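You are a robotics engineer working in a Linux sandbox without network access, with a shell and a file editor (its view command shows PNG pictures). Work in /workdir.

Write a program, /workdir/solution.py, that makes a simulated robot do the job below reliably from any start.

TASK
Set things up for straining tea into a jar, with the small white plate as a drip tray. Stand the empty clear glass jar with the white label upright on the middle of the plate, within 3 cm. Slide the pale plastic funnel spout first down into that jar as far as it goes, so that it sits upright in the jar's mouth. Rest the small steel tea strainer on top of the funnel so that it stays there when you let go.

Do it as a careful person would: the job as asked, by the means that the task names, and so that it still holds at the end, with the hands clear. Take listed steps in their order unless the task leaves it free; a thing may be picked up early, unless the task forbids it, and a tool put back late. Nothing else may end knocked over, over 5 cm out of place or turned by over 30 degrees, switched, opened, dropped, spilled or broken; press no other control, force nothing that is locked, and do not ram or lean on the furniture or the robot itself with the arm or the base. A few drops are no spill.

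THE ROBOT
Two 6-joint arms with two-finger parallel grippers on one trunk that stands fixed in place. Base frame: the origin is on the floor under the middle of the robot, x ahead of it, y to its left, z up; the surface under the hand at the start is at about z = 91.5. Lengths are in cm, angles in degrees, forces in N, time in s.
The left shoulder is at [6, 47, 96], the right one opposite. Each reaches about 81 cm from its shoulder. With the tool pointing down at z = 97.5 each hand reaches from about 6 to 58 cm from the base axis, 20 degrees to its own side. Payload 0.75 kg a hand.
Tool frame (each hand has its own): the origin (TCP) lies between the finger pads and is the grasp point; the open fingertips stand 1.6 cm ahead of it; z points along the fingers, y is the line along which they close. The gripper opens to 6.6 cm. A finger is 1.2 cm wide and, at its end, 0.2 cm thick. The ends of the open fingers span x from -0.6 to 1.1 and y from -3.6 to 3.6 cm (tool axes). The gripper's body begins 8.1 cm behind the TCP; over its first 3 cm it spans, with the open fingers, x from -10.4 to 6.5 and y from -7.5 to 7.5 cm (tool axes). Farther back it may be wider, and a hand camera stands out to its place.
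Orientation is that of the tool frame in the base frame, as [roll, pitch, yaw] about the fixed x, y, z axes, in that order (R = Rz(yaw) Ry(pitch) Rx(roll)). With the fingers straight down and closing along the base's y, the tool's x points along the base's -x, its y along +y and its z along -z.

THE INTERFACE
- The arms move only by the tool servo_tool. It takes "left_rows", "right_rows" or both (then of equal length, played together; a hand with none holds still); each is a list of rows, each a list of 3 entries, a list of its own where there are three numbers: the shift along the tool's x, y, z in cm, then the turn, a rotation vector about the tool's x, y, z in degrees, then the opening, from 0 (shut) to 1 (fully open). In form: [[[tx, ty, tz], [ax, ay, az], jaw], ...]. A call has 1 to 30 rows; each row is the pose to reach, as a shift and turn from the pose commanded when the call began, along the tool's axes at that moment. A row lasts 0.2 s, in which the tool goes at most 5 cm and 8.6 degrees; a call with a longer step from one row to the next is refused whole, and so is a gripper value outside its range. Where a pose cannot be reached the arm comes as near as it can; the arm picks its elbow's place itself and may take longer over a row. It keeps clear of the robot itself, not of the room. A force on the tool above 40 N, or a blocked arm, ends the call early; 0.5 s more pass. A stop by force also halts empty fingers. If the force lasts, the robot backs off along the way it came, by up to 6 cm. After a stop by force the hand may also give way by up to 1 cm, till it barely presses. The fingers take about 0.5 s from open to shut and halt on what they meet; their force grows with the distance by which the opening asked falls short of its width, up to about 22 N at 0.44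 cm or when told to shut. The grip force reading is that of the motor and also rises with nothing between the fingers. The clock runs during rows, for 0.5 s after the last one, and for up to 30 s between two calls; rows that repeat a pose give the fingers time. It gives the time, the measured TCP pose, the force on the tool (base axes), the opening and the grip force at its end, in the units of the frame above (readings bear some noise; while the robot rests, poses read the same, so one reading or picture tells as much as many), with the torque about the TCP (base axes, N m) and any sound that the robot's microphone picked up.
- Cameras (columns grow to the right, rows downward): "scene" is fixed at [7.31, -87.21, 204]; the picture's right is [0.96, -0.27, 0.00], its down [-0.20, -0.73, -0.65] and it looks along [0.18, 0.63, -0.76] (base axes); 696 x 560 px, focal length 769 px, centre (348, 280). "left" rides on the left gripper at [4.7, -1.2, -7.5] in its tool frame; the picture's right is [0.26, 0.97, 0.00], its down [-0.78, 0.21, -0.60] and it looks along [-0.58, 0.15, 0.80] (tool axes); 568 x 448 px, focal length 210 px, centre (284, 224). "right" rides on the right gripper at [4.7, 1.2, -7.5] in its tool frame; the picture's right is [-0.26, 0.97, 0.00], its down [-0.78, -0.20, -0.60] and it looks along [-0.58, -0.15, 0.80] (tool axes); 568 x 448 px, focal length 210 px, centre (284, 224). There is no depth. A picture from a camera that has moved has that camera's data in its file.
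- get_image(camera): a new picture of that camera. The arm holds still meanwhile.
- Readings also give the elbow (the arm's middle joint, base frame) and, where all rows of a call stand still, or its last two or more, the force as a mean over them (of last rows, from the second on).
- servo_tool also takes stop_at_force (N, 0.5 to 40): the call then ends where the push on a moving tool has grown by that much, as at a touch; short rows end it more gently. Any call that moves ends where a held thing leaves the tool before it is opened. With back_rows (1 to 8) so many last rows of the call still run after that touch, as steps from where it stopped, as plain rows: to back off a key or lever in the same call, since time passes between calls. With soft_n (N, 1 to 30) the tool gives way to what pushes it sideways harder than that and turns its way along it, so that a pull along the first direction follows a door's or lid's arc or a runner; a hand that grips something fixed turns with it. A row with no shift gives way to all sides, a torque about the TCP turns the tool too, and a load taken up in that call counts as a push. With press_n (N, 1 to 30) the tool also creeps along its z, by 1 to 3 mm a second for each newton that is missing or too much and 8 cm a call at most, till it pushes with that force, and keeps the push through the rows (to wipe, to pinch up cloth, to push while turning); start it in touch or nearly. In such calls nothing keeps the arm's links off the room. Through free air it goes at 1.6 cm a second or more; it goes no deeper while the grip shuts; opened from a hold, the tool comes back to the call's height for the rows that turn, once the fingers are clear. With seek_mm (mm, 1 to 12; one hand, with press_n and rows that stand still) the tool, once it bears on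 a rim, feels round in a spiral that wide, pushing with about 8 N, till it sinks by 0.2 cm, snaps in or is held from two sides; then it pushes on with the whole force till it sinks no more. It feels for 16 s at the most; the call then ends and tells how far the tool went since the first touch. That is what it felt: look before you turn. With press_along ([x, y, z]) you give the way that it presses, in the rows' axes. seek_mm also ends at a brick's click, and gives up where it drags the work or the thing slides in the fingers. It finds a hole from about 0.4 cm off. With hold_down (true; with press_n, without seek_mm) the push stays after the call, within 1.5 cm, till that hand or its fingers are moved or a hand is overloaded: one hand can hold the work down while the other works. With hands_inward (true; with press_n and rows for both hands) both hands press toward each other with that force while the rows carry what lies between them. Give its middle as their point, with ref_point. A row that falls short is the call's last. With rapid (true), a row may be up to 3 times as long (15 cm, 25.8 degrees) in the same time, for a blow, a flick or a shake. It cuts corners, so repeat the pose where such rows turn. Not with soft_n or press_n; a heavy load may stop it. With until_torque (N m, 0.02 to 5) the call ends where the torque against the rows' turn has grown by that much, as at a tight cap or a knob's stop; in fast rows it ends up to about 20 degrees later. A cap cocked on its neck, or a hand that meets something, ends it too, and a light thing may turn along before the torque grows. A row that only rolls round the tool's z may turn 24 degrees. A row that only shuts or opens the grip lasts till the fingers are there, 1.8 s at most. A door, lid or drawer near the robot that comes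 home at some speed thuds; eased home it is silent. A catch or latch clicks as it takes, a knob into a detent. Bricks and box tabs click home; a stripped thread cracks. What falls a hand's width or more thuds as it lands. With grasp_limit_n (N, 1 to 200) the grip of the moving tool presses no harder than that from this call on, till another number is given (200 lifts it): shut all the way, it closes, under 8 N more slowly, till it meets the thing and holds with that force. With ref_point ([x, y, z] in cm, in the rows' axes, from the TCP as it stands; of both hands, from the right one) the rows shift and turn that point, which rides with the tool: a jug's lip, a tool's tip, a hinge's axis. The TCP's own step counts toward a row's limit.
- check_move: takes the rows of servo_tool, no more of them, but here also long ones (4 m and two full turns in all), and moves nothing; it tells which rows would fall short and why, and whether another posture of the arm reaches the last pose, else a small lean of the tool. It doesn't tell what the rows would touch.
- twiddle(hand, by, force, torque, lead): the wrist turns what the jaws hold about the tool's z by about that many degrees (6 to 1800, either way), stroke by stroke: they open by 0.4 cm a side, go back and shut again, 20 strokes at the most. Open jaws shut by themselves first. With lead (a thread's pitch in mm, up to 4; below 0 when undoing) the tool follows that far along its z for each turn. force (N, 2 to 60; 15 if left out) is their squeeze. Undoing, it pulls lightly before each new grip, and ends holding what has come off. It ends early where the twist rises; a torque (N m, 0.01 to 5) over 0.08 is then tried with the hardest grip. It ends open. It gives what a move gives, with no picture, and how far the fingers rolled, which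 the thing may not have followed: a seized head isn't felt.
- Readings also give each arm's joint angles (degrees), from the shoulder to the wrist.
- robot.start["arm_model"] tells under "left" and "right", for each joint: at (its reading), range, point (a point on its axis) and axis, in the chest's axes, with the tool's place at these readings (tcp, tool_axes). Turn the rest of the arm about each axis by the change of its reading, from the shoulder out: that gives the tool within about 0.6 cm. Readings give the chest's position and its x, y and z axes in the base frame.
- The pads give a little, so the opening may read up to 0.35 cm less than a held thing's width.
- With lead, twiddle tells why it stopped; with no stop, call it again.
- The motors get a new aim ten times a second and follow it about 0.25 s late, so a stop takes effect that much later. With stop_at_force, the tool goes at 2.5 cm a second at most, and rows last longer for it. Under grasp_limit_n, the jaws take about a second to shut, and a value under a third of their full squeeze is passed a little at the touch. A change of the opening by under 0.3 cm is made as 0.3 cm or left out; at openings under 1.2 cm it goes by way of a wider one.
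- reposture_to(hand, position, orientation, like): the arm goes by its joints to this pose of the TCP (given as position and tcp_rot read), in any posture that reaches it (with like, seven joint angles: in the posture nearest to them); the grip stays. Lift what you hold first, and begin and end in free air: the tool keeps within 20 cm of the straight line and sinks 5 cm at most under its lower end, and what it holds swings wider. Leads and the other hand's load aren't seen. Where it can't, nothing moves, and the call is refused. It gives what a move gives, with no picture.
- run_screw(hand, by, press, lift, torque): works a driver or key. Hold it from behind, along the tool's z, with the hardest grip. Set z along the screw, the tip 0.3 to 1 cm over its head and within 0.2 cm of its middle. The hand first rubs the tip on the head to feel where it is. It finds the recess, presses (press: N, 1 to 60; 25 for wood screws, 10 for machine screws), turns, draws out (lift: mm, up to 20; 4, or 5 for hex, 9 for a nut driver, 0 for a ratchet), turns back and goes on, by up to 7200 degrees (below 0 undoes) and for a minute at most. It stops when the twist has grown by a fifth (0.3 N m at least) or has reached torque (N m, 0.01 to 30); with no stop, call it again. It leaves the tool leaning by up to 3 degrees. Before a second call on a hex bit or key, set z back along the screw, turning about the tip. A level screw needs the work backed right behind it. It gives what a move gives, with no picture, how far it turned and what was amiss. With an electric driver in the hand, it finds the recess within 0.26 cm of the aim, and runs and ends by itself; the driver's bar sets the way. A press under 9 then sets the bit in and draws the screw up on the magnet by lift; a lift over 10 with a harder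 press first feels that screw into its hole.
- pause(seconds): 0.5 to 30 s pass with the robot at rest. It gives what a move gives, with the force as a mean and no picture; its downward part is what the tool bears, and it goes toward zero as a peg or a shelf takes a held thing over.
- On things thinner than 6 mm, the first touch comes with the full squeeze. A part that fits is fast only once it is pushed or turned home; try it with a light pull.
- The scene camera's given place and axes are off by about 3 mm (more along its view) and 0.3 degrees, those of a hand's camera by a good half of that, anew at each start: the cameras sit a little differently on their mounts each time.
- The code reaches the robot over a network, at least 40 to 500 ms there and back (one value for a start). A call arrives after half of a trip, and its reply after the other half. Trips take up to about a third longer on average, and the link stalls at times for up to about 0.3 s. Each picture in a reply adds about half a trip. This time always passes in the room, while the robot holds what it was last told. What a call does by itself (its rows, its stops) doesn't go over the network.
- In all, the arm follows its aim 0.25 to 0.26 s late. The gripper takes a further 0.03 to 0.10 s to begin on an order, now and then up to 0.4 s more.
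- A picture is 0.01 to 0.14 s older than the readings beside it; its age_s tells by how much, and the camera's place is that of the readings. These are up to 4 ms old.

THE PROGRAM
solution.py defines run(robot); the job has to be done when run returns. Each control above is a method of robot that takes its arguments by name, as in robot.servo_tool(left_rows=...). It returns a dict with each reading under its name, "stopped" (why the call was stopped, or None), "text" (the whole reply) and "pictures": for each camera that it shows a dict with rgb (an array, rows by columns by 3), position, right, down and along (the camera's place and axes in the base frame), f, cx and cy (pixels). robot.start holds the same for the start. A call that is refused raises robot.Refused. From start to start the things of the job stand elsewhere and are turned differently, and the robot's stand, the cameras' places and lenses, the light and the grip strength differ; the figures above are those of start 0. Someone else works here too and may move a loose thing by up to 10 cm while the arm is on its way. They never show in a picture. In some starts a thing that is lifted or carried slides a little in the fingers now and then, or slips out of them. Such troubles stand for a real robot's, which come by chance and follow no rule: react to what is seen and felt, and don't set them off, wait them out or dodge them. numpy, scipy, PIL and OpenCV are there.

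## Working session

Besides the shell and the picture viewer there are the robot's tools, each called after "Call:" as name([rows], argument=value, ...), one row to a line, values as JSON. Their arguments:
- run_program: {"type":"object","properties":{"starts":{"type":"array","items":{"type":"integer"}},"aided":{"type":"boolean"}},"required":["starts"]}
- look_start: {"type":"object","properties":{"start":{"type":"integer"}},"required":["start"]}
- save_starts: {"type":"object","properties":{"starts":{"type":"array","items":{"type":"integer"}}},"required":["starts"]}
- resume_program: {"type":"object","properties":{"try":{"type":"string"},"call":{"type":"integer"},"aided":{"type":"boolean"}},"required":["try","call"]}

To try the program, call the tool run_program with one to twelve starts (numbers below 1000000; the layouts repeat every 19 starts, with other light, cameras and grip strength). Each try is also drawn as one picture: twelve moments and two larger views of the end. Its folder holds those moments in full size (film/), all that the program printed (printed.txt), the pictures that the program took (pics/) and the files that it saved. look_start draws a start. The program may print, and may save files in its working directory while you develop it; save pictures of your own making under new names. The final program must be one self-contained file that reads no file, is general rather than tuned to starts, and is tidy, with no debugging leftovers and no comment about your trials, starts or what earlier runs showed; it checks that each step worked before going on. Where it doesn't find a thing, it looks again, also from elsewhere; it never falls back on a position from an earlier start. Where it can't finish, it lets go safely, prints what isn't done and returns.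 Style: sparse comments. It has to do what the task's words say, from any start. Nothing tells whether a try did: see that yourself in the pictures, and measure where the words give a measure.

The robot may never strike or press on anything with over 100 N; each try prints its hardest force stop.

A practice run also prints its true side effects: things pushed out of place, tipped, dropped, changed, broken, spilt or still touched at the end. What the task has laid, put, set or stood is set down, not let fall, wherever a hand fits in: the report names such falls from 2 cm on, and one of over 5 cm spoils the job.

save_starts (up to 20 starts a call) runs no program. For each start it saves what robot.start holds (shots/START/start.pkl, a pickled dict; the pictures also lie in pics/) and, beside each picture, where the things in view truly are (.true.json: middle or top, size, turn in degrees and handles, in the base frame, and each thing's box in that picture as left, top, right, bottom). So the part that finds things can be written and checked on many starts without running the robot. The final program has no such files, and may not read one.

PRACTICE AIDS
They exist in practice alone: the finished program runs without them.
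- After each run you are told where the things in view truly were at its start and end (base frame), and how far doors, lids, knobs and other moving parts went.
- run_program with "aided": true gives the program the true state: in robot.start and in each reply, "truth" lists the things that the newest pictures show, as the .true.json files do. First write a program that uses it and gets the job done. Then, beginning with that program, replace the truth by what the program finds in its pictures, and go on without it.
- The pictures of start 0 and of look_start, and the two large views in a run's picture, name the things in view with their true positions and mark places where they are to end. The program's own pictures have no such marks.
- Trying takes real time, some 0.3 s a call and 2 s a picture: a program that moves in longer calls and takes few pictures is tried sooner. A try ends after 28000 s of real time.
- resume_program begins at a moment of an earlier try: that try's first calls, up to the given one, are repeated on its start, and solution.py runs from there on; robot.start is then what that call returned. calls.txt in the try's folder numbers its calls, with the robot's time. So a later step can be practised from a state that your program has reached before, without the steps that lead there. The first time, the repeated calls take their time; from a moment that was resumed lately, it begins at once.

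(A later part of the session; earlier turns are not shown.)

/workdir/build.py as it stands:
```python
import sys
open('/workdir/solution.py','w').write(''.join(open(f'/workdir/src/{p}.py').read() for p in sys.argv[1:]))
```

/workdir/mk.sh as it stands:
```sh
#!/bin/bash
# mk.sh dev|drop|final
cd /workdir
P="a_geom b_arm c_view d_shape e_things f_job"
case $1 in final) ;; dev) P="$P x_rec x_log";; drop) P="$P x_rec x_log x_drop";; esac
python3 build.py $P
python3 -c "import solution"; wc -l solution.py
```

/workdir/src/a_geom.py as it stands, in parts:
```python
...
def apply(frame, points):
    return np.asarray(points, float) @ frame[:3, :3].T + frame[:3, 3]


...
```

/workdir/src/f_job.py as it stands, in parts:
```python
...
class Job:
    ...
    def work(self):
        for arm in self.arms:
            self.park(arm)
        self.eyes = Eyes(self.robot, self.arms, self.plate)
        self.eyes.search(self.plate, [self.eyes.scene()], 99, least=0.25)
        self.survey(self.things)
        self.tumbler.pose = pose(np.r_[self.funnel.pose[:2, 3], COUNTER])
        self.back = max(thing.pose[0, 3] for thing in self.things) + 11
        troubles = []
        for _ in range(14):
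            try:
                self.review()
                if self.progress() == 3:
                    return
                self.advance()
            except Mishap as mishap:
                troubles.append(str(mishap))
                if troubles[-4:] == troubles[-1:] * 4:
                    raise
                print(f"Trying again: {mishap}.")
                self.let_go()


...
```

```bash
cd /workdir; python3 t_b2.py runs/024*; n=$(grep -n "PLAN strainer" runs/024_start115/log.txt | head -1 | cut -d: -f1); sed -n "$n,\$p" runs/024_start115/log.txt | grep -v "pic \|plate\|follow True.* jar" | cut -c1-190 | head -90
```

```text
024_start115   arm f  0.00 z -0.26 | perc f  0.12 z  0.21 | true f 0.67 z 106.7 st 16 ft 3 -> f 0.45 z 106.5 st 13 ft 3
024_start116   arm f  0.08 z  0.00 | perc f  0.28 z  0.35 | true f 1.19 z 106.8 st 17 ft 4 -> f 0.83 z 106.4 st 12 ft 2
024_start117   arm f -0.16 z -0.08 | perc f  0.44 z -0.04 | true f 0.89 z 106.6 st 15 ft 2 -> f 0.90 z 106.5 st 14 ft 2
024_start118   arm f -0.06 z  0.03 | perc f  0.40 z  0.38 | true f 0.94 z 106.8 st 17 ft 2 -> f 0.75 z 106.4 st 12 ft 2
024_start119   arm f  0.06 z  0.05 | perc f  0.12 z  0.41 | true f 0.90 z 107.0 st 18 ft 3 -> f 0.90 z 106.6 st 15 ft 1
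[ -0.02  -0.05   0.27   0.26   0.92 106.78  16.6    2.8 ] [0.08 0.11 0.13 0.17 0.17 0.13 1.02 0.75]
PLAN strainer left [-8.   0.   0.6] z [ 0.04 -0.31 -0.95] 0s
go 82 left t193.7 n1 [ 33.12  37.67 101.99] err [-0.1  -0.01  0.05] slack 6.9 F [12. -3.  5.] o 6.57  
  search True [0.71, 0.69, 0.69, 0.68, 0.68, 0.15] [0.48 0.23] strainer [34.64 27.06 94.52] yaw -82 up [-1. 13.] ask 2 | d [-1.    0.46 -0.04] yaw -83.0 tilt 0 1s
  follow True 0.48 [0.48] strainer [34.64 27.06 94.52] yaw -82 up [-1. 13.] ask 2 | d [-1.    0.46 -0.04] yaw -83.0 tilt 0
go 85 left t197.2 n1 [33.39 36.19 97.31] err [-0.06 -0.04 -0.01] slack 5.6 F [1. 2. 7.] o 4.65  
  search True [0.66, 0.64, 0.63, 0.62, 0.61, 0.1] [0.42 0.24] strainer [34.74 27.08 94.49] yaw -83 up [ 0. 13.] ask 2 | d [-0.86  0.48 -0.07] yaw -83.0 tilt 0 1s
  follow True 0.42 [0.42] strainer [34.74 26.98 94.33] yaw -83 up [ 0. 13.] ask 2 | d [-0.86  0.38 -0.24] yaw -83.0 tilt 0
go 88 left t201.2 n2 [33.93 34.82 93.05] err [ 0.17 -0.03 -0.07] slack 4.8 F [1. 1. 9.] o 4.65  
go 89 left t202.3 n1 [33.85 34.82 93.08] err [ 0.09 -0.03 -0.04] slack 4.8 F [ 6.  0. -1.] o 4.77  
GRIP 90 left 0 1.46 26.6
go 91 left t205.3 n1 [33.72 34.8  96.96] err [ 0.04  0.03 -0.08] slack 6.0 F [ 1. -1. -9.] o 1.46  
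  in_hand True 0.25 [0.25] 0.25 strainer [34.62 27.15 98.49] yaw -83 up [-2. 15.] ask 1 | d [-0.84  0.51 -0.14] yaw -83.0 tilt 1
go 93 right t211.9 n1 [ 33.19  -5.38 120.45] err [-0.02  0.03 -0.58] slack 3.4 F [-12. -17. -17.] o 6.54  
go 94 left t215.2 n3 [ 33.61  34.81 109.03] err [-3.9  22.12 -2.33] slack 3.4 F [2. 1. 2.] o 0.0 stopped in row 11 (left hand): the held thing left the tool; the commanded pose is now the me
!! MISHAP in move the strainer slipped
GRIP 95 left 0.7 4.59 0.1
go 96 left t218.6 n1 [ 33.54  36.55 114.16] err [-0.06  0.03 -0.09] slack 7.1 F [-10.   0. -10.] o 4.59  
go 97 left t222.1 n3 [ 31.36  15.93 114.48] err [ 0.17 -0.17 -0.37] slack 9.1 F [ 5. -8.  8.] o 6.6  
go 98 right t223.4 n1 [ 32.34  -6.77 114.56] err [-0.04 -0.08 -0.3 ] slack 9.9 F [12. 16. 10.] o 6.54  
  follow True 1.81 [0.74 0.79 0.29] funnel [ 39.93   5.39 106.46] yaw 0 up [-3. -1.] ask 3 | d [-0.87  0.09  0.08] yaw -98.0 tilt 4
go 102 right t234.3 n1 [ 17.83 -60.51 109.09] err [-0.17 -0.51 -0.91] slack 5.0 F [-4.  9. -9.] o 6.54  
go 103 left t237.4 n3 [ 33.74  29.15 119.13] err [0.01 0.39 0.22] slack 3.8 F [-11.   5. -14.] o 6.6  
go 105 left t241.2 n1 [ 32.5   27.29 118.86] err [-0.09 -0.   -0.05] slack 4.3 F [ -8.   9. -13.] o 6.6  
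  search True [0.83, 0.83, 0.82, 0.82, 0.81, 0.79] [0.22 0.33 0.28] strainer [31.34 43.44 91.93] yaw 94 up [2. 6.] ask 160 | d [-0.88 -0.21  0.24] yaw 94.0 tilt 166 4s
go 108 left t248.1 n1 [ 29.71  44.21 111.41] err [-0.3  -0.17 -0.21] slack 7.7 F [12. -3.  8.] o 6.6  
go 110 left t251.6 n1 [ 29.76  42.83 111.74] err [ 0.03 -0.05  0.12] slack 7.8 F [ -8.   4. -10.] o 6.6  
  search True [1.07, 1.07, 1.06, 1.06, 1.05, 1.04] [0.41 0.39 0.27] strainer [31.41 43.88 91.68] yaw 95 up [5. 6.] ask 160 | d [-0.74  0.24  0.02] yaw 94.0 tilt 166 4s
PLAN strainer left [-7.96  0.   -1.15] z [ 0.    0.71 -0.7 ] 0s
go 113 left t261.3 n1 [32.4  29.64 98.41] err [0.37 0.18 0.  ] slack 4.2 F [-10.  12.  -3.] o 6.6  
  search False [0.63, 0.62, 0.6, 0.53, 0.53, 0.53] [0.51 0.12] strainer [31.41 43.88 91.68] yaw 95 up [5. 6.] ask 160 | d [-0.74  0.24  0.02] yaw 94.0 tilt 166 3s
  follow True 0.18 [0.18] strainer [31.34 43.73 91.22] yaw 95 up [5. 6.] ask 160 | d [-0.82  0.09 -0.45] yaw 94.0 tilt 166
go 116 left t266.3 n1 [31.77 32.69 94.42] err [-0.19 -0.04 -0.17] slack 4.1 F [ 10. -12.  -2.] o 4.59  
  search True [0.63, 0.62, 0.61, 0.59, 0.52, 0.5] [0.57 0.06] strainer [27.15 47.07 94.67] yaw -53 up [0. 4.] ask 11 | d [-8.38 12.16  3.  ] yaw 94.0 tilt 166 3s
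!! MISHAP in confirm the strainer is not where it was
GRIP 119 left 0.7 4.59 0.0
go 120 left t272.8 n1 [31.83 28.88 98.47] err [0.09 0.09 0.21] slack 4.4 F [-8. 11. -3.] o 4.59  
go 121 left t278.9 n1 [ 31.03  16.08 114.69] err [-0.12 -0.01 -0.17] slack 7.9 F [-8.  7. -9.] o 6.6  
go 122 right t284.9 n1 [ 32.58  -7.09 114.27] err [ 0.24 -0.38 -0.59] slack 9.9 F [ -9. -13.  -9.] o 6.54  
  follow True 1.84 [0.83 0.76 0.25] funnel [ 39.93   5.39 106.47] yaw 0 up [-3. -1.] ask 3 | d [-0.87  0.1   0.09] yaw -98.0 tilt 4
go 126 right t294.3 n1 [ 17.94 -59.46 109.43] err [-0.06  0.54 -0.57] slack 5.0 F [ -5.   8. -10.] o 6.54  
go 127 left t297.2 n1 [ 25.58  47.83 112.69] err [-0.14 -0.01 -0.15] slack 5.3 F [ -5.  -2. -10.] o 6.6  
go 129 left t300.8 n1 [ 25.63  46.3  112.49] err [-0.02 -0.01 -0.35] slack 6.5 F [ -7.   3. -10.] o 6.6  
  search True [1.13, 1.1, 1.1, 1.09, 1.05, 1.04] [0.41 0.42 0.3 ] strainer [31.34 43.86 91.37] yaw 93 up [-4. -0.] ask 165 | d [-0.97  0.19  0.15] yaw 94.0 tilt 166 3s
PLAN strainer left [-7.96  0.   -1.15] z [-0.09  0.64 -0.76] 0s
go 132 left t308.4 n1 [33.   30.15 99.63] err [ 0.32 -0.02  0.24] slack 5.1 F [-9. 12. -2.] o 6.6  
  search True [0.7, 0.67, 0.65, 0.59, 0.57, 0.57] [0.52 0.17] strainer [31.43 43.86 91.33] yaw 94 up [-1.  1.] ask 164 | d [-0.8   0.19  0.01] yaw 94.0 tilt 166 3s
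  follow True 0.34 [0.34] strainer [31.44 43.86 91.33] yaw 94 up [-1.  1.] ask 164 | d [-0.8   0.19  0.02] yaw 94.0 tilt 166
go 136 left t314.8 n1 [32.29 33.13 95.5 ] err [ 0.01 -0.01  0.02] slack 6.0 F [ 0.  1. -8.] o 4.59  
  search True [0.59, 0.56, 0.52, 0.51, 0.5, 0.48] [0.54 0.05] strainer [31.27 43.74 91.38] yaw 95 up [-0.  1.] ask 164 | d [-0.93  0.08  0.06] yaw 94.0 tilt 166 2s
  follow True 0.26 [0.26] strainer [31.27 43.72 91.38] yaw 95 up [-0.  1.] ask 164 | d [-0.93  0.06  0.06] yaw 94.0 tilt 166
go 139 left t319.9 n2 [31.96 35.24 92.89] err [ 0.03 -0.52  0.52] slack 5.6 F [  9. -16.   7.] o 4.59  
go 141 left t321.9 n1 [31.93 35.73 92.75] err [ 0.   -0.03  0.38] slack 5.6 F [-3. -9. 28.] o 4.59  
GRIP 142 left 0 2.29 0.1
!! MISHAP in take the fingers missed the strainer
GRIP 143 left 0.5 3.22 0.1
go 144 left t326.1 n1 [32.03 32.19 96.82] err [ 0.06  0.   -0.1 ] slack 5.9 F [-9. 11. -2.] o 3.29  
go 145 left t332.1 n1 [ 31.08  16.21 114.67] err [-0.09  0.11 -0.18] slack 7.9 F [-7.  7. -9.] o 6.57  
go 146 right t338.1 n1 [ 32.32  -6.75 114.15] err [-0.05 -0.05 -0.71] slack 9.9 F [-10. -13.  -9.] o 6.54  
  follow True 1.85 [0.82 0.75 0.28] funnel [ 39.92   5.38 106.46] yaw 0 up [-3. -1.] ask 3 | d [-0.88  0.1   0.08] yaw -98.0 tilt 4
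go 150 right t348.7 n1 [ 18.26 -59.35 109.02] err [ 0.26  0.65 -0.98] slack 5.0 F [ -5.   8. -10.] o 6.54  
go 151 left t351.4 n1 [ 29.78  44.55 111.11] err [-0.18 -0.16  0.04] slack 6.9 F [ -9.  -1. -10.] o 6.57  
go 153 left t355.2 n1 [ 29.69  43.29 110.68] err [ 0.    0.08 -0.4 ] slack 8.0 F [-8.  3. -9.] o 6.57  
  search True [1.11, 1.11, 1.11, 1.11, 1.09, 1.09] [0.44 0.4  0.27] strainer [31.5  43.9  91.53] yaw 93 up [4. 1.] ask 164 | d [-0.83  0.13  0.22] yaw 93.0 tilt 166 4s
PLAN strainer left [-7.75  0.   -1.3 ] z [ 0.03  0.52 -0.85] 0s
go 156 left t364.3 n1 [ 31.9   31.34 100.61] err [ 0.34 -0.11  0.25] slack 5.8 F [-8. 11. -4.] o 6.57  
  search True [0.61, 0.48, 0.48, 0.47, 0.44, 0.43] [0.51 0.1 ] strainer [31.39 43.75 91.5 ] yaw 93 up [1. 2.] ask 164 | d [-0.97 -0.03  0.16] yaw 93.0 tilt 166 3s
  follow True 0.39 [0.39] strainer [31.41 43.74 91.52] yaw 93 up [1. 2.] ask 164 | d [-0.96 -0.03  0.17] yaw 93.0 tilt 166
go 159 left t369.7 n1 [31.65 33.93 96.16] err [-0.11  0.16 -0.04] slack 6.7 F [ 11. -11.   0.] o 4.59  
  search True [0.5, 0.49, 0.47, 0.45, 0.43, 0.38] [0.19 0.3 ] strainer [31.39 43.53 91.7 ] yaw 94 up [-1.  1.] ask 165 | d [-0.9  -0.24  0.44] yaw 93.0 tilt 166 3s
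  follow True 0.33 [0.33] strainer [31.39 43.53 91.71] yaw 94 up [-1.  1.] ask 165 | d [-0.9  -0.24  0.44] yaw 93.0 tilt 166
go 162 left t375.9 n2 [31.88 35.61 93.09] err [-0.01 -0.17  0.16] slack 7.1 F [  3. -10.  16.] o 4.5  
go 163 left t376.9 n1 [31.84 35.62 93.08] err [-0.05 -0.16  0.15] slack 7.1 F [-4. -3. 12.] o 4.56  
GRIP 164 left 0 1.71 26.0
go 165 left t379.9 n1 [32.04 35.84 96.59] err [ 0.04  0.06 -0.48] slack 7.8 F [ 1.  0. -9.] o 1.71  
  in_hand True 0.2 [0.2] 0.22 strainer [31.1  43.74 95.19] yaw 96 up [-2.  1.] ask 164 | d [-0.95 -0.11  0.5 ] yaw 95.0 tilt 166
!! MISHAP in put the strainer needs a new grip
go 169 left t391.9 n3 [ 34.75  27.97 104.44] err [ 0.22 -0.03  0.02] slack 1.8 F [-11.   2.  -0.] o 1.71  
go 171 left t400.2 n8 [34.21 34.1  93.28] err [ 0.5  -0.19  1.02] slack 2.3 F [-11.  10.  20.] o 1.67  
GRIP 172 left 0.7 4.59 0.0
go 173 left t403.2 n1 [33.4  36.91 98.01] err [-0.38  0.05 -0.21] slack 3.4 F [  1.  -2. -10.] o 4.59  
go 175 left t413.4 n3 [ 31.07  15.87 114.  ] err [-0.12 -0.21 -0.85] slack 7.7 F [  7. -11.   7.] o 6.57  
go 176 right t419.3 n1 [ 32.4   -7.18 114.43] err [ 0.03 -0.46 -0.42] slack 9.9 F [-10. -12.  -9.] o 6.54  
  follow True 1.84 [0.84 0.75 0.25] funnel [ 39.91   5.35 106.47] yaw 0 up [-3. -1.] ask 4 | d [-0.87  0.05  0.09] yaw -98.0 tilt 4
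go 180 right t430.2 n1 [ 17.97 -59.39 109.41] err [-0.03  0.61 -0.59] slack 5.0 F [ -5.   8. -11.] o 6.54  
go 181 left t432.5 n1 [ 33.26  38.62 114.93] err [0.42 0.21 0.  ] slack 5.6 F [-10.   1. -12.] o 6.57  
go 183 left t436.4 n1 [ 32.14  36.98 114.82] err [-0.13 -0.02 -0.1 ] slack 6.4 F [-7.  4. -9.] o 6.57  
  search True [1.09, 1.08, 1.08, 0.98, 0.6, 0.37] [0.4  0.48 0.21] strainer [34.47 24.05 94.6 ] yaw -84 up [-4. 12.] ask 3 | d [-1.1   0.57  0.04] yaw -84.0 tilt 3 3s
go 186 left t443.9 n1 [ 34.11  25.43 112.91] err [0.18 0.   0.13] slack 7.7 F [-10.   8. -10.] o 6.57  
  search True [0.6, 0.56, 0.55, 0.55, 0.55, 0.1] [0.38 0.22] strainer [34.48 23.99 94.56] yaw -85 up [-4. 12.] ask 3 | d [-1.07  0.52  0.05] yaw -84.0 tilt 3 2s
PLAN strainer left [-8.   0.   0.6] z [ 0.07 -0.3  -0.95] 0s
```

```bash
cd /workdir && sed -n 28,36p runs/023_start119/calls.txt; cat > solution.py <<'EOF'
import numpy as np
from scipy.spatial.transform import Rotation as R
def show(tag, r):
    T = {t['name']: t for t in r['truth'] if 'centre' in t}
    j = T.get('glass jar'); print(tag, j and (j['centre'], j['yaw'], j['tilt']), [r.get('left_' + k) for k in ('position', 'tcp_rot', 'opening', 'grip_force')], r.get('stopped'))
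def run(robot):
    r = robot.start; show('start', r)
    show('pic', robot.get_image(camera='left'))
    up = R.from_euler('xyz', r['left_tcp_rot'], degrees=True).inv().apply([0, 0, 1])
    for k in range(3):
        show('lift', robot.servo_tool(left_rows=[[(up * 1.1).tolist(), [0, 0, 0], 0]] * 2))
        show('pic', robot.get_image(camera='left'))
EOF
```

```text
28 75.9 s get_image
29 76.9 s get_image
30 81.9 s servo_tool
31 83.1 s servo_tool
32 84.7 s servo_tool
33 87.0 s servo_tool
34 89.1 s servo_tool
35 91.1 s servo_tool
36 93.3 s servo_tool
```

Call:
resume_program(try="023_start119", call=32, aided=true)

```text
start 119: the program ran to its end; ended at 91 s after 7 calls; force stops 0; side effects: none; picture: runs/025_start119/film.png
truly, at the start (base frame, cm): glass jar middle [47.8, 24.0, 96.7], turned 102.0 degrees; side plate middle [38.9, 4.6, 92.0], turned 6.0 degrees; funnel middle [46.0, -13.0, 99.0], turned -90.0 degrees; glass jar top [47.8, 24.0, 91.4], turned 102.0 degrees; tea strainer middle [36.1, 31.7, 93.4], turned -103.0 degrees; front right ring knob middle [31.4, -47.4, 81.2], turned to 0.0 degrees (shut 0.0, open 180.0); front left ring knob middle [31.4, -40.2, 81.2], turned to 0.0 degrees (shut 0.0, open 180.0); rear left ring knob middle [31.4, -54.6, 81.2], turned to 0.0 degrees (shut 0.0, open 180.0); rear right ring knob middle [31.4, -61.8, 81.2], turned to 0.0 degrees (shut 0.0, open 180.0); scouring sponge middle [53.0, 36.0, 92.4]; blender plug middle [56.2, 10.7, 92.7], turned -58.0 degrees; tomato middle [60.4, 32.4, 95.4], turned 110.0 degrees; oven heat knob middle [31.4, -69.0, 81.2], turned to 0.0 degrees (shut 0.0, open 220.0); apricot middle [59.3, 36.6, 94.9], turned -90.0 degrees; tomato middle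 [70.7, 19.0, 112.0], turned 61.0 degrees; lime middle [64.6, 26.2, 96.0], turned -89.0 degrees
truly, at the end (base frame, cm): glass jar middle [44.2, 23.5, 96.7], turned 103.0 degrees; side plate middle [38.9, 4.6, 92.0], turned 6.0 degrees; funnel middle [46.0, -13.0, 99.0], turned -90.0 degrees; glass jar top [44.2, 23.5, 91.4], turned 103.0 degrees; tea strainer middle [36.1, 31.7, 93.4], turned -103.0 degrees; scouring sponge middle [53.0, 36.0, 92.4]; tomato middle [60.4, 32.4, 95.4], turned 110.0 degrees; blender plug middle [56.2, 10.7, 92.7], turned -58.0 degrees; lime middle [64.6, 26.2, 96.0], turned -89.0 degrees; courgette middle [68.1, 18.2, 95.0], turned -90.0 degrees; tomato middle [70.7, 19.0, 112.0], turned 61.0 degrees; tomato middle [71.0, 25.2, 112.2], turned 9.0 degrees; vegetable stand middle [70.8, 29.7, 104.0], turned -90.0 degrees; tomato middle [73.5, 31.7, 112.1], turned -40.0 degrees; rear right ring knob middle [31.4, -61.8, 81.2], turned to 0.0 degrees (shut 0.0, open 180.0); rear left ring knob middle [31.4, -54.6, 81.2], turned to 0.0 degrees (shut 0.0, open 180.0)
truly, parts that move: front right ring knob turns from 0 (shut) to 180 (open) degrees: 0 at the start, 0 to 0 on the way, 0 at the end; front left ring knob turns from 0 (shut) to 180 (open) degrees: 0 at the start, 0 to 0 on the way, 0 at the end; rear left ring knob turns from 0 (shut) to 180 (open) degrees: 0 at the start, 0 to 0 on the way, 0 at the end; rear right ring knob turns from 0 (shut) to 180 (open) degrees: 0 at the start, 0 to 0 on the way, 0 at the end; oven heat knob turns from 0 (shut) to 220 (open) degrees: 0 at the start, 0 to 0 on the way, 0 at the end; oven lamp knob turns from 0 (shut) to 60 (open) degrees: 0 at the start, 0 to 0 on the way, 0 at the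 end; utensil drawer slides from 0 (shut) to 370 (open) mm: 0 at the start, 0 to 0 on the way, 0 at the end
start ([47.4, 24.0, 96.7], 103.0, 0) [[44.22, 23.09, 102.57], [-164.7, 11.0, 105.5], 0.4, 20.9] None
pic ([47.4, 24.0, 96.7], 103.0, 0) [None, None, None, None] None
lift ([46.9, 24.0, 97.5], 103.0, 4) [[44.04, 23.2, 103.52], [-164.3, 10.7, 105.6], 0.38, 20.7] None
pic ([46.9, 24.0, 97.5], 103.0, 4) [None, None, None, None] None
lift ([46.8, 24.0, 98.6], 103.0, 4) [[44.0, 23.18, 104.65], [-164.4, 10.8, 105.6], 0.38, 20.9] None
pic ([46.8, 24.0, 98.6], 103.0, 4) [None, None, None, None] None
lift ([44.2, 23.5, 96.7], 103.0, 0) [[44.03, 23.15, 106.04], [-164.7, 11.2, 105.5], 0.0, 16.1] stopped in row 2 (left hand): the held thing left the tool; the commanded pose is now the measured one
pic ([44.2, 23.5, 96.7], 103.0, 0) [None, None, None, None] None
```

```bash
cd /workdir && python3 - <<'EOF'
p='src/f_job.py'; s=open(p).read()
s=s.replace("for _ in range(14):","for _ in range(24):").replace("if troubles[-4:] == troubles[-1:] * 4:","if troubles[-7:] == troubles[-1:] * 7:")
open(p,'w').write(s)
EOF
./mk.sh final && cp solution.py final_v2.py
```

```text
1150 solution.py
```

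Call:
run_program(starts=[121,122,123,124,125,126,127])

```text
start 121: the program ran to its end; ended at 282 s after 112 calls; force stops 0; side effects: none; picture: runs/026_start121/film.png
truly, at the start (base frame, cm): glass jar middle [46.8, 22.7, 96.7], turned 43.0 degrees; side plate middle [41.0, 5.0, 92.0], turned -90.0 degrees; funnel middle [46.0, -13.0, 99.0], turned -90.0 degrees; glass jar top [46.8, 22.7, 91.4], turned 43.0 degrees; tea strainer middle [36.0, 27.0, 93.4], turned -90.0 degrees; front right ring knob middle [31.4, -47.4, 81.2], turned to 0.0 degrees (shut 0.0, open 180.0); front left ring knob middle [31.4, -40.2, 81.2], turned to 0.0 degrees (shut 0.0, open 180.0); rear left ring knob middle [31.4, -54.6, 81.2], turned to 0.0 degrees (shut 0.0, open 180.0); blender plug middle [56.2, 10.7, 92.7], turned -58.0 degrees; rear right ring knob middle [31.4, -61.8, 81.2], turned to 0.0 degrees (shut 0.0, open 180.0); scouring sponge middle [53.0, 36.0, 92.4]; oven heat knob middle [31.4, -69.0, 81.2], turned to 0.0 degrees (shut 0.0, open 220.0); tomato middle [70.7, 19.0, 112.0], turned 61.0 degrees; tomato middle [60.4, 32.4, 95.4], turned 110.0 degrees; tumbler middle [46.0, -13.0, 95.6], turned -90.0 degrees; tomato middle [71.0, 25.2, 112.2], turned 9.0 degrees
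truly, at the end (base frame, cm): glass jar middle [41.0, 5.0, 97.3], turned 49.0 degrees; side plate middle [41.0, 5.0, 92.0], turned -90.0 degrees; funnel middle [40.9, 5.2, 99.6], turned -70.0 degrees; glass jar top [41.0, 5.0, 92.0], turned 49.0 degrees; tea strainer middle [38.9, 8.4, 106.7], turned -61.0 degrees; rear right ring knob middle [31.4, -61.8, 81.2], turned to 0.0 degrees (shut 0.0, open 180.0); oven heat knob middle [31.4, -69.0, 81.2], turned to 0.0 degrees (shut 0.0, open 220.0); rear left ring knob middle [31.4, -54.6, 81.2], turned to 0.0 degrees (shut 0.0, open 180.0); oven lamp knob middle [31.4, -76.2, 81.2], turned to 0.0 degrees (shut 0.0, open 60.0); front right ring knob middle [31.4, -47.4, 81.2], turned to 0.0 degrees (shut 0.0, open 180.0); front left ring knob middle [31.4, -40.2, 81.2], turned to 0.0 degrees (shut 0.0, open 180.0)
truly, parts that move: front right ring knob turns from 0 (shut) to 180 (open) degrees: 0 at the start, 0 to 0 on the way, 0 at the end; front left ring knob turns from 0 (shut) to 180 (open) degrees: 0 at the start, 0 to 0 on the way, 0 at the end; rear left ring knob turns from 0 (shut) to 180 (open) degrees: 0 at the start, 0 to 0 on the way, 0 at the end; rear right ring knob turns from 0 (shut) to 180 (open) degrees: 0 at the start, 0 to 0 on the way, 0 at the end; oven heat knob turns from 0 (shut) to 220 (open) degrees: 0 at the start, 0 to 0 on the way, 0 at the end; oven lamp knob turns from 0 (shut) to 60 (open) degrees: 0 at the start, 0 to 0 on the way, 0 at the end; utensil drawer slides from 0 (shut) to 370 (open) mm: 0 at the start, 0 to 0 on the way, 0 at the end; blender button slides from 0 (shut) to 2 (open) mm: -0 at the start, -0 to -0 on the way, -0 at the end

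start 122: the program ran to its end; ended at 268 s after 116 calls; force stops 0; side effects: none; picture: runs/026_start122/film.png
truly, at the start (base frame, cm): glass jar middle [41.9, 18.2, 96.7], turned 145.0 degrees; side plate middle [33.7, -0.6, 92.0], turned -173.0 degrees; funnel middle [41.0, -18.0, 99.0], turned -90.0 degrees; glass jar top [41.9, 18.2, 91.4], turned 145.0 degrees; tea strainer middle [28.9, 25.6, 93.4], turned -84.0 degrees; scouring sponge middle [48.0, 31.0, 92.4]; tomato middle [55.4, 27.4, 95.4], turned 110.0 degrees; blender plug middle [51.2, 5.7, 92.7], turned -58.0 degrees; apricot middle [54.3, 31.6, 94.9], turned -90.0 degrees; tomato middle [66.0, 20.2, 112.2], turned 9.0 degrees; tomato middle [65.7, 14.0, 112.0], turned 61.0 degrees; lime middle [59.6, 21.2, 96.0], turned -89.0 degrees; tumbler middle [41.0, -18.0, 95.6], turned -90.0 degrees; tomato middle [57.0, 35.8, 95.5], turned 160.0 degrees; tomato middle [68.5, 26.7, 112.1], turned -40.0 degrees; courgette middle [63.1, 13.2, 95.0], turned -90.0 degrees
truly, at the end (base frame, cm): glass jar middle [33.3, -0.6, 97.3], turned 149.0 degrees; side plate middle [33.7, -0.6, 92.0], turned -173.0 degrees; funnel middle [33.2, -0.3, 99.6], turned -90.0 degrees; glass jar top [33.3, -0.6, 92.0], turned 149.0 degrees; tea strainer middle [32.5, 3.6, 106.8], turned -79.0 degrees; rear left ring knob middle [26.4, -59.6, 81.2], turned to 0.0 degrees (shut 0.0, open 180.0); rear right ring knob middle [26.4, -66.8, 81.2], turned to 0.0 degrees (shut 0.0, open 180.0); front right ring knob middle [26.4, -52.4, 81.2], turned to 0.0 degrees (shut 0.0, open 180.0); oven heat knob middle [26.4, -74.0, 81.2], turned to 0.0 degrees (shut 0.0, open 220.0); front left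 ring knob middle [26.4, -45.2, 81.2], turned to 0.0 degrees (shut 0.0, open 180.0); oven lamp knob middle [26.4, -81.2, 81.2], turned to 0.0 degrees (shut 0.0, open 60.0); teapot lid middle [52.8, 71.6, 92.5], turned -80.0 degrees
truly, parts that move: front left ring knob turns from 0 (shut) to 180 (open) degrees: 0 at the start, 0 to 0 on the way, 0 at the end; front right ring knob turns from 0 (shut) to 180 (open) degrees: 0 at the start, 0 to 0 on the way, 0 at the end; utensil drawer slides from 0 (shut) to 370 (open) mm: 0 at the start, 0 to 0 on the way, 0 at the end; blender button slides from 0 (shut) to 2 (open) mm: -0 at the start, -0 to -0 on the way, -0 at the end; cutlery drawer slides from 0 (shut) to 370 (open) mm: 0 at the start, 0 to 0 on the way, 0 at the end; rear left ring knob turns from 0 (shut) to 180 (open) degrees: 0 at the start, 0 to 0 on the way, 0 at the end; rear right ring knob turns from 0 (shut) to 180 (open) degrees: 0 at the start, 0 to 0 on the way, 0 at the end; oven heat knob turns from 0 (shut) to 220 (open) degrees: 0 at the start, 0 to 0 on the way, 0 at the end

start 123: the program ran to its end; ended at 263 s after 118 calls; force stops 0; side effects: none; picture: runs/026_start123/film.png
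truly, at the start (base frame, cm): glass jar middle [47.2, 17.6, 96.7], turned 179.0 degrees; side plate middle [41.0, 0.0, 92.0], turned -90.0 degrees; funnel middle [46.0, -18.0, 99.0], turned -90.0 degrees; glass jar top [47.2, 17.6, 91.4], turned 179.0 degrees; tea strainer middle [35.2, 25.5, 93.4], turned -96.0 degrees; front left ring knob middle [31.4, -45.2, 81.2], turned to 0.0 degrees (shut 0.0, open 180.0); front right ring knob middle [31.4, -52.4, 81.2], turned to 0.0 degrees (shut 0.0, open 180.0); rear left ring knob middle [31.4, -59.6, 81.2], turned to 0.0 degrees (shut 0.0, open 180.0); tumbler middle [46.0, -18.0, 95.6], turned -90.0 degrees; rear right ring knob middle [31.4, -66.8, 81.2], turned to 0.0 degrees (shut 0.0, open 180.0); blender plug middle [56.2, 5.7, 92.7], turned -58.0 degrees; scouring sponge middle [53.0, 31.0, 92.4]; tomato middle [60.4, 27.4, 95.4], turned 110.0 degrees; oven heat knob middle [31.4, -74.0, 81.2], turned to 0.0 degrees (shut 0.0, open 220.0); cooling rack middle [67.8, -64.7, 95.7], turned -90.0 degrees; apricot middle [59.3, 31.6, 94.9], turned -90.0 degrees
truly, at the end (base frame, cm): glass jar middle [40.5, 0.1, 97.3], turned 172.0 degrees; side plate middle [41.0, 0.0, 92.0], turned -90.0 degrees; funnel middle [40.5, 0.1, 99.6], turned -98.0 degrees; glass jar top [40.5, 0.1, 92.0], turned 172.0 degrees; tea strainer middle [37.3, 2.6, 106.5], turned -39.0 degrees; rear left ring knob middle [31.4, -59.6, 81.2], turned to 0.0 degrees (shut 0.0, open 180.0); rear right ring knob middle [31.4, -66.8, 81.2], turned to 0.0 degrees (shut 0.0, open 180.0); front right ring knob middle [31.4, -52.4, 81.2], turned to 0.0 degrees (shut 0.0, open 180.0); oven heat knob middle [31.4, -74.0, 81.2], turned to 0.0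 degrees (shut 0.0, open 220.0); front left ring knob middle [31.4, -45.2, 81.2], turned to 0.0 degrees (shut 0.0, open 180.0); oven lamp knob middle [31.4, -81.2, 81.2], turned to 0.0 degrees (shut 0.0, open 60.0)
truly, parts that move: front left ring knob turns from 0 (shut) to 180 (open) degrees: 0 at the start, 0 to 0 on the way, 0 at the end; front right ring knob turns from 0 (shut) to 180 (open) degrees: 0 at the start, 0 to 0 on the way, 0 at the end; rear left ring knob turns from 0 (shut) to 180 (open) degrees: 0 at the start, 0 to 0 on the way, 0 at the end; rear right ring knob turns from 0 (shut) to 180 (open) degrees: 0 at the start, 0 to 0 on the way, 0 at the end; oven heat knob turns from 0 (shut) to 220 (open) degrees: 0 at the start, 0 to 0 on the way, 0 at the end; oven lamp knob turns from 0 (shut) to 60 (open) degrees: 0 at the start, 0 to 0 on the way, 0 at the end; utensil drawer slides from 0 (shut) to 370 (open) mm: 0 at the start, 0 to 0 on the way, 0 at the end; blender button slides from 0 (shut) to 2 (open) mm: -0 at the start, -0 to -0 on the way, -0 at the end

start 124: the program ran to its end; ended at 1790 s after 721 calls; force stops 2, the hardest at 40 N; side effects: tea strainer tipped; tea strainer on the floor; plate was pushed out of place; tea strainer was dropped, not set down; picture: runs/026_start124/film.png
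truly, at the start (base frame, cm): glass jar middle [48.2, 8.0, 96.7], turned -99.0 degrees; side plate middle [41.0, -10.0, 92.0], turned -90.0 degrees; funnel middle [46.0, -28.0, 99.0], turned -90.0 degrees; glass jar top [48.2, 8.0, 91.4], turned -99.0 degrees; tea strainer middle [33.3, 15.5, 93.4], turned -83.0 degrees; tumbler middle [46.0, -28.0, 95.6], turned -90.0 degrees; salt lid middle [62.8, -21.2, 104.8], turned -142.0 degrees; teapot lid middle [57.8, 61.6, 92.5], turned -80.0 degrees; blender plug middle [56.2, -4.3, 92.7], turned -58.0 degrees; scouring sponge middle [53.0, 21.0, 92.4]; salt canister middle [62.8, -21.2, 98.1], turned -142.0 degrees
truly, at the end (base frame, cm): glass jar middle [40.9, -14.9, 97.3], turned -105.0 degrees; side plate middle [40.7, -15.6, 92.0], turned -88.0 degrees; funnel middle [40.9, -14.9, 99.6], turned -87.0 degrees; glass jar top [40.9, -14.9, 92.0], turned -105.0 degrees; front right ring knob middle [31.4, -62.4, 81.2], turned to 0.0 degrees (shut 0.0, open 180.0); front left ring knob middle [31.4, -55.2, 81.2], turned to 0.0 degrees (shut 0.0, open 180.0); rear left ring knob middle [31.4, -69.6, 81.2], turned to 0.0 degrees (shut 0.0, open 180.0); rear right ring knob middle [31.4, -76.8, 81.2], turned to 0.0 degrees (shut 0.0, open 180.0); oven heat knob middle [31.4, -84.0, 81.2], turned to 0.0 degrees (shut 0.0, open 220.0); oven lamp knob middle [31.4, -91.2, 81.2], turned to 0.0 degrees (shut 0.0, open 60.0)
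truly, parts that move: front right ring knob turns from 0 (shut) to 180 (open) degrees: 0 at the start, 0 to 0 on the way, 0 at the end; front left ring knob turns from 0 (shut) to 180 (open) degrees: 0 at the start, 0 to 0 on the way, 0 at the end; rear left ring knob turns from 0 (shut) to 180 (open) degrees: 0 at the start, 0 to 0 on the way, 0 at the end; rear right ring knob turns from 0 (shut) to 180 (open) degrees: 0 at the start, 0 to 0 on the way, 0 at the end; oven heat knob turns from 0 (shut) to 220 (open) degrees: 0 at the start, 0 to 0 on the way, 0 at the end; oven lamp knob turns from 0 (shut) to 60 (open) degrees: 0 at the start, 0 to 0 on the way, 0 at the end; utensil drawer slides from 0 (shut) to 370 (open) mm: 0 at the start, 0 to 0 on the way, 0 at the end; blender button slides from 0 (shut) to 2 (open) mm: -0 at the start, -0 to -0 on the way, -0 at the end
Trying again: the jar is not where it was.
Trying again: the jar slipped.
Trying again: the jar is not where it was.
Trying again: the jar slipped.
Trying again: the strainer needs a new grip.
Trying again: the strainer needs a new grip.
Trying again: the fingers missed the strainer.
Trying again: the strainer needs a new grip.
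Trying again: the strainer needs a new grip.
Trying again: the strainer needs a new grip.
Trying again: the strainer is not where it was.
Trying again: the strainer needs a new grip.
Trying again: the strainer needs a new grip.
Trying again: the strainer needs a new grip.
Trying again: the strainer needs a new grip.
Trying again: the strainer needs a new grip.
Trying again: the strainer is out of reach.
Trying again: the strainer is out of reach.
Trying again: the strainer is out of reach.
Trying again: the strainer is out of reach.
Trying again: the strainer is out of reach.
Trying again: the strainer is out of reach.
Not done: the strainer does not rest on the upright funnel.

start 125: the program ran to its end; ended at 284 s after 117 calls; force stops 0; side effects: none; picture: runs/026_start125/film.png
truly, at the start (base frame, cm): glass jar middle [42.7, 31.5, 96.7], turned 3.0 degrees; side plate middle [39.5, 9.2, 92.0], turned -177.0 degrees; funnel middle [46.0, -8.0, 99.0], turned -90.0 degrees; glass jar top [42.7, 31.5, 91.4], turned 3.0 degrees; tea strainer middle [33.8, 31.0, 93.4], turned -89.0 degrees; rear left ring knob middle [31.4, -49.6, 81.2], turned to 0.0 degrees (shut 0.0, open 180.0); front right ring knob middle [31.4, -42.4, 81.2], turned to 0.0 degrees (shut 0.0, open 180.0); rear right ring knob middle [31.4, -56.8, 81.2], turned to 0.0 degrees (shut 0.0, open 180.0); front left ring knob middle [31.4, -35.2, 81.2], turned to 0.0 degrees (shut 0.0, open 180.0); blender plug middle [56.2, 15.7, 92.7], turned -58.0 degrees; oven heat knob middle [31.4, -64.0, 81.2], turned to 0.0 degrees (shut 0.0, open 220.0); scouring sponge middle [53.0, 41.0, 92.4]; cooling rack middle [67.8, -54.7, 95.7], turned -90.0 degrees; oven lamp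 knob middle [31.4, -71.2, 81.2], turned to 0.0 degrees (shut 0.0, open 60.0); tomato middle [60.4, 37.4, 95.4], turned 110.0 degrees; tumbler middle [46.0, -8.0, 95.6], turned -90.0 degrees
truly, at the end (base frame, cm): glass jar middle [39.5, 9.1, 97.3], turned -3.0 degrees; side plate middle [39.5, 9.2, 92.0], turned -176.0 degrees; funnel middle [39.5, 9.4, 99.6], turned -97.0 degrees; glass jar top [39.5, 9.1, 92.0], turned -3.0 degrees; tea strainer middle [38.9, 13.3, 106.7], turned -90.0 degrees; rear right ring knob middle [31.4, -56.8, 81.2], turned to 0.0 degrees (shut 0.0, open 180.0); oven heat knob middle [31.4, -64.0, 81.2], turned to 0.0 degrees (shut 0.0, open 220.0); rear left ring knob middle [31.4, -49.6, 81.2], turned to 0.0 degrees (shut 0.0, open 180.0); oven lamp knob middle [31.4, -71.2, 81.2], turned to 0.0 degrees (shut 0.0, open 60.0); front right ring knob middle [31.4, -42.4, 81.2], turned to 0.0 degrees (shut 0.0, open 180.0); front left ring knob middle [31.4, -35.2, 81.2], turned to 0.0 degrees (shut 0.0, open 180.0); scouring sponge middle [53.0, 41.0, 92.4]
truly, parts that move: rear left ring knob turns from 0 (shut) to 180 (open) degrees: 0 at the start, 0 to 0 on the way, 0 at the end; front right ring knob turns from 0 (shut) to 180 (open) degrees: 0 at the start, 0 to 0 on the way, 0 at the end; rear right ring knob turns from 0 (shut) to 180 (open) degrees: 0 at the start, 0 to 0 on the way, 0 at the end; front left ring knob turns from 0 (shut) to 180 (open) degrees: 0 at the start, 0 to 0 on the way, 0 at the end; oven heat knob turns from 0 (shut) to 220 (open) degrees: 0 at the start, 0 to 0 on the way, 0 at the end; oven lamp knob turns from 0 (shut) to 60 (open) degrees: 0 at the start, 0 to 0 on the way, 0 at the end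; utensil drawer slides from 0 (shut) to 370 (open) mm: 0 at the start, 0 to 0 on the way, 0 at the end; blender button slides from 0 (shut) to 2 (open) mm: -0 at the start, -0 to -0 on the way, -0 at the end

start 126: the program ran to its end; ended at 258 s after 114 calls; force stops 0; side effects: none; picture: runs/026_start126/film.png
truly, at the start (base frame, cm): glass jar middle [40.4, 19.7, 96.7], turned 175.0 degrees; side plate middle [36.0, 0.0, 92.0], turned -90.0 degrees; funnel middle [41.0, -18.0, 99.0], turned -90.0 degrees; glass jar top [40.4, 19.7, 91.4], turned 175.0 degrees; tea strainer middle [31.0, 22.0, 93.4], turned -90.0 degrees; scouring sponge middle [48.0, 31.0, 92.4]; tomato middle [55.4, 27.4, 95.4], turned 110.0 degrees; apricot middle [54.3, 31.6, 94.9], turned -90.0 degrees; tomato middle [66.0, 20.2, 112.2], turned 9.0 degrees; blender plug middle [51.2, 5.7, 92.7], turned -58.0 degrees; tomato middle [65.7, 14.0, 112.0], turned 61.0 degrees; lime middle [59.6, 21.2, 96.0], turned -89.0 degrees; tumbler middle [41.0, -18.0, 95.6], turned -90.0 degrees; tomato middle [57.0, 35.8, 95.5], turned 160.0 degrees; tomato middle [68.5, 26.7, 112.1], turned -40.0 degrees; cooling rack middle [62.8, -64.7, 95.7], turned -90.0 degrees
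truly, at the end (base frame, cm): glass jar middle [35.2, -0.3, 97.3], turned 174.0 degrees; side plate middle [36.0, 0.0, 92.0], turned -90.0 degrees; funnel middle [35.3, -0.2, 99.6], turned -68.0 degrees; glass jar top [35.2, -0.3, 92.0], turned 174.0 degrees; tea strainer middle [34.7, 3.8, 106.6], turned -79.0 degrees; rear left ring knob middle [26.4, -59.6, 81.2], turned to 0.0 degrees (shut 0.0, open 180.0); rear right ring knob middle [26.4, -66.8, 81.2], turned to 0.0 degrees (shut 0.0, open 180.0); front right ring knob middle [26.4, -52.4, 81.2], turned to 0.0 degrees (shut 0.0, open 180.0); oven heat knob middle [26.4, -74.0, 81.2], turned to 0.0 degrees (shut 0.0, open 220.0); front left ring knob middle [26.4, -45.2, 81.2], turned to 0.0 degrees (shut 0.0, open 180.0); oven lamp knob middle [26.4, -81.2, 81.2], turned to 0.0 degrees (shut 0.0, open 60.0); teapot lid middle [52.8, 71.6, 92.5], turned -80.0 degrees
truly, parts that move: front left ring knob turns from 0 (shut) to 180 (open) degrees: 0 at the start, 0 to 0 on the way, 0 at the end; front right ring knob turns from 0 (shut) to 180 (open) degrees: 0 at the start, 0 to 0 on the way, 0 at the end; utensil drawer slides from 0 (shut) to 370 (open) mm: 0 at the start, 0 to 0 on the way, 0 at the end; blender button slides from 0 (shut) to 2 (open) mm: -0 at the start, -0 to -0 on the way, -0 at the end; cutlery drawer slides from 0 (shut) to 370 (open) mm: 0 at the start, 0 to 0 on the way, 0 at the end; rear left ring knob turns from 0 (shut) to 180 (open) degrees: 0 at the start, 0 to 0 on the way, 0 at the end; rear right ring knob turns from 0 (shut) to 180 (open) degrees: 0 at the start, 0 to 0 on the way, 0 at the end; oven heat knob turns from 0 (shut) to 220 (open) degrees: 0 at the start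, 0 to 0 on the way, 0 at the end

start 127: the program ran to its end; ended at 284 s after 115 calls; force stops 0; side effects: none; picture: runs/026_start127/film.png
truly, at the start (base frame, cm): glass jar middle [47.1, 19.5, 96.7], turned -91.0 degrees; side plate middle [41.0, 0.0, 92.0], turned -90.0 degrees; funnel middle [46.0, -18.0, 99.0], turned -90.0 degrees; glass jar top [47.1, 19.5, 91.4], turned -91.0 degrees; tea strainer middle [36.0, 26.9, 93.4], turned 76.0 degrees; front left ring knob middle [31.4, -45.2, 81.2], turned to 0.0 degrees (shut 0.0, open 180.0); front right ring knob middle [31.4, -52.4, 81.2], turned to 0.0 degrees (shut 0.0, open 180.0); rear left ring knob middle [31.4, -59.6, 81.2], turned to 0.0 degrees (shut 0.0, open 180.0); tumbler middle [46.0, -18.0, 95.6], turned -90.0 degrees; rear right ring knob middle [31.4, -66.8, 81.2], turned to 0.0 degrees (shut 0.0, open 180.0); blender plug middle [56.2, 5.7, 92.7], turned -58.0 degrees; scouring sponge middle [53.0, 31.0, 92.4]; oven heat knob middle [31.4, -74.0, 81.2], turned to 0.0 degrees (shut 0.0, open 220.0); tomato middle [60.4, 27.4, 95.4], turned 110.0 degrees; cooling rack middle [67.8, -64.7, 95.7], turned -90.0 degrees
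truly, at the end (base frame, cm): glass jar middle [40.6, -0.5, 97.3], turned -85.0 degrees; side plate middle [41.0, 0.0, 92.0], turned -90.0 degrees; funnel middle [40.7, -0.6, 99.6], turned -89.0 degrees; glass jar top [40.6, -0.5, 92.0], turned -85.0 degrees; tea strainer middle [37.5, 2.2, 106.4], turned -40.0 degrees; rear left ring knob middle [31.4, -59.6, 81.2], turned to 0.0 degrees (shut 0.0, open 180.0); rear right ring knob middle [31.4, -66.8, 81.2], turned to 0.0 degrees (shut 0.0, open 180.0); front right ring knob middle [31.4, -52.4, 81.2], turned to 0.0 degrees (shut 0.0, open 180.0); oven heat knob middle [31.4, -74.0, 81.2], turned to 0.0 degrees (shut 0.0, open 220.0); front left ring knob middle [31.4, -45.2, 81.2], turned to 0.0 degrees (shut 0.0, open 180.0); oven lamp knob middle [31.4, -81.2, 81.2], turned to 0.0 degrees (shut 0.0, open 60.0)
truly, parts that move: front left ring knob turns from 0 (shut) to 180 (open) degrees: 0 at the start, 0 to 0 on the way, 0 at the end; front right ring knob turns from 0 (shut) to 180 (open) degrees: 0 at the start, 0 to 0 on the way, 0 at the end; rear left ring knob turns from 0 (shut) to 180 (open) degrees: 0 at the start, 0 to 0 on the way, 0 at the end; rear right ring knob turns from 0 (shut) to 180 (open) degrees: 0 at the start, 0 to 0 on the way, 0 at the end; oven heat knob turns from 0 (shut) to 220 (open) degrees: 0 at the start, 0 to 0 on the way, 0 at the end; oven lamp knob turns from 0 (shut) to 60 (open) degrees: 0 at the start, 0 to 0 on the way, 0 at the end; utensil drawer slides from 0 (shut) to 370 (open) mm: 0 at the start, 0 to 0 on the way, 0 at the end; blender button slides from 0 (shut) to 2 (open) mm: -0 at the start, -0 to -0 on the way, -0 at the end
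```

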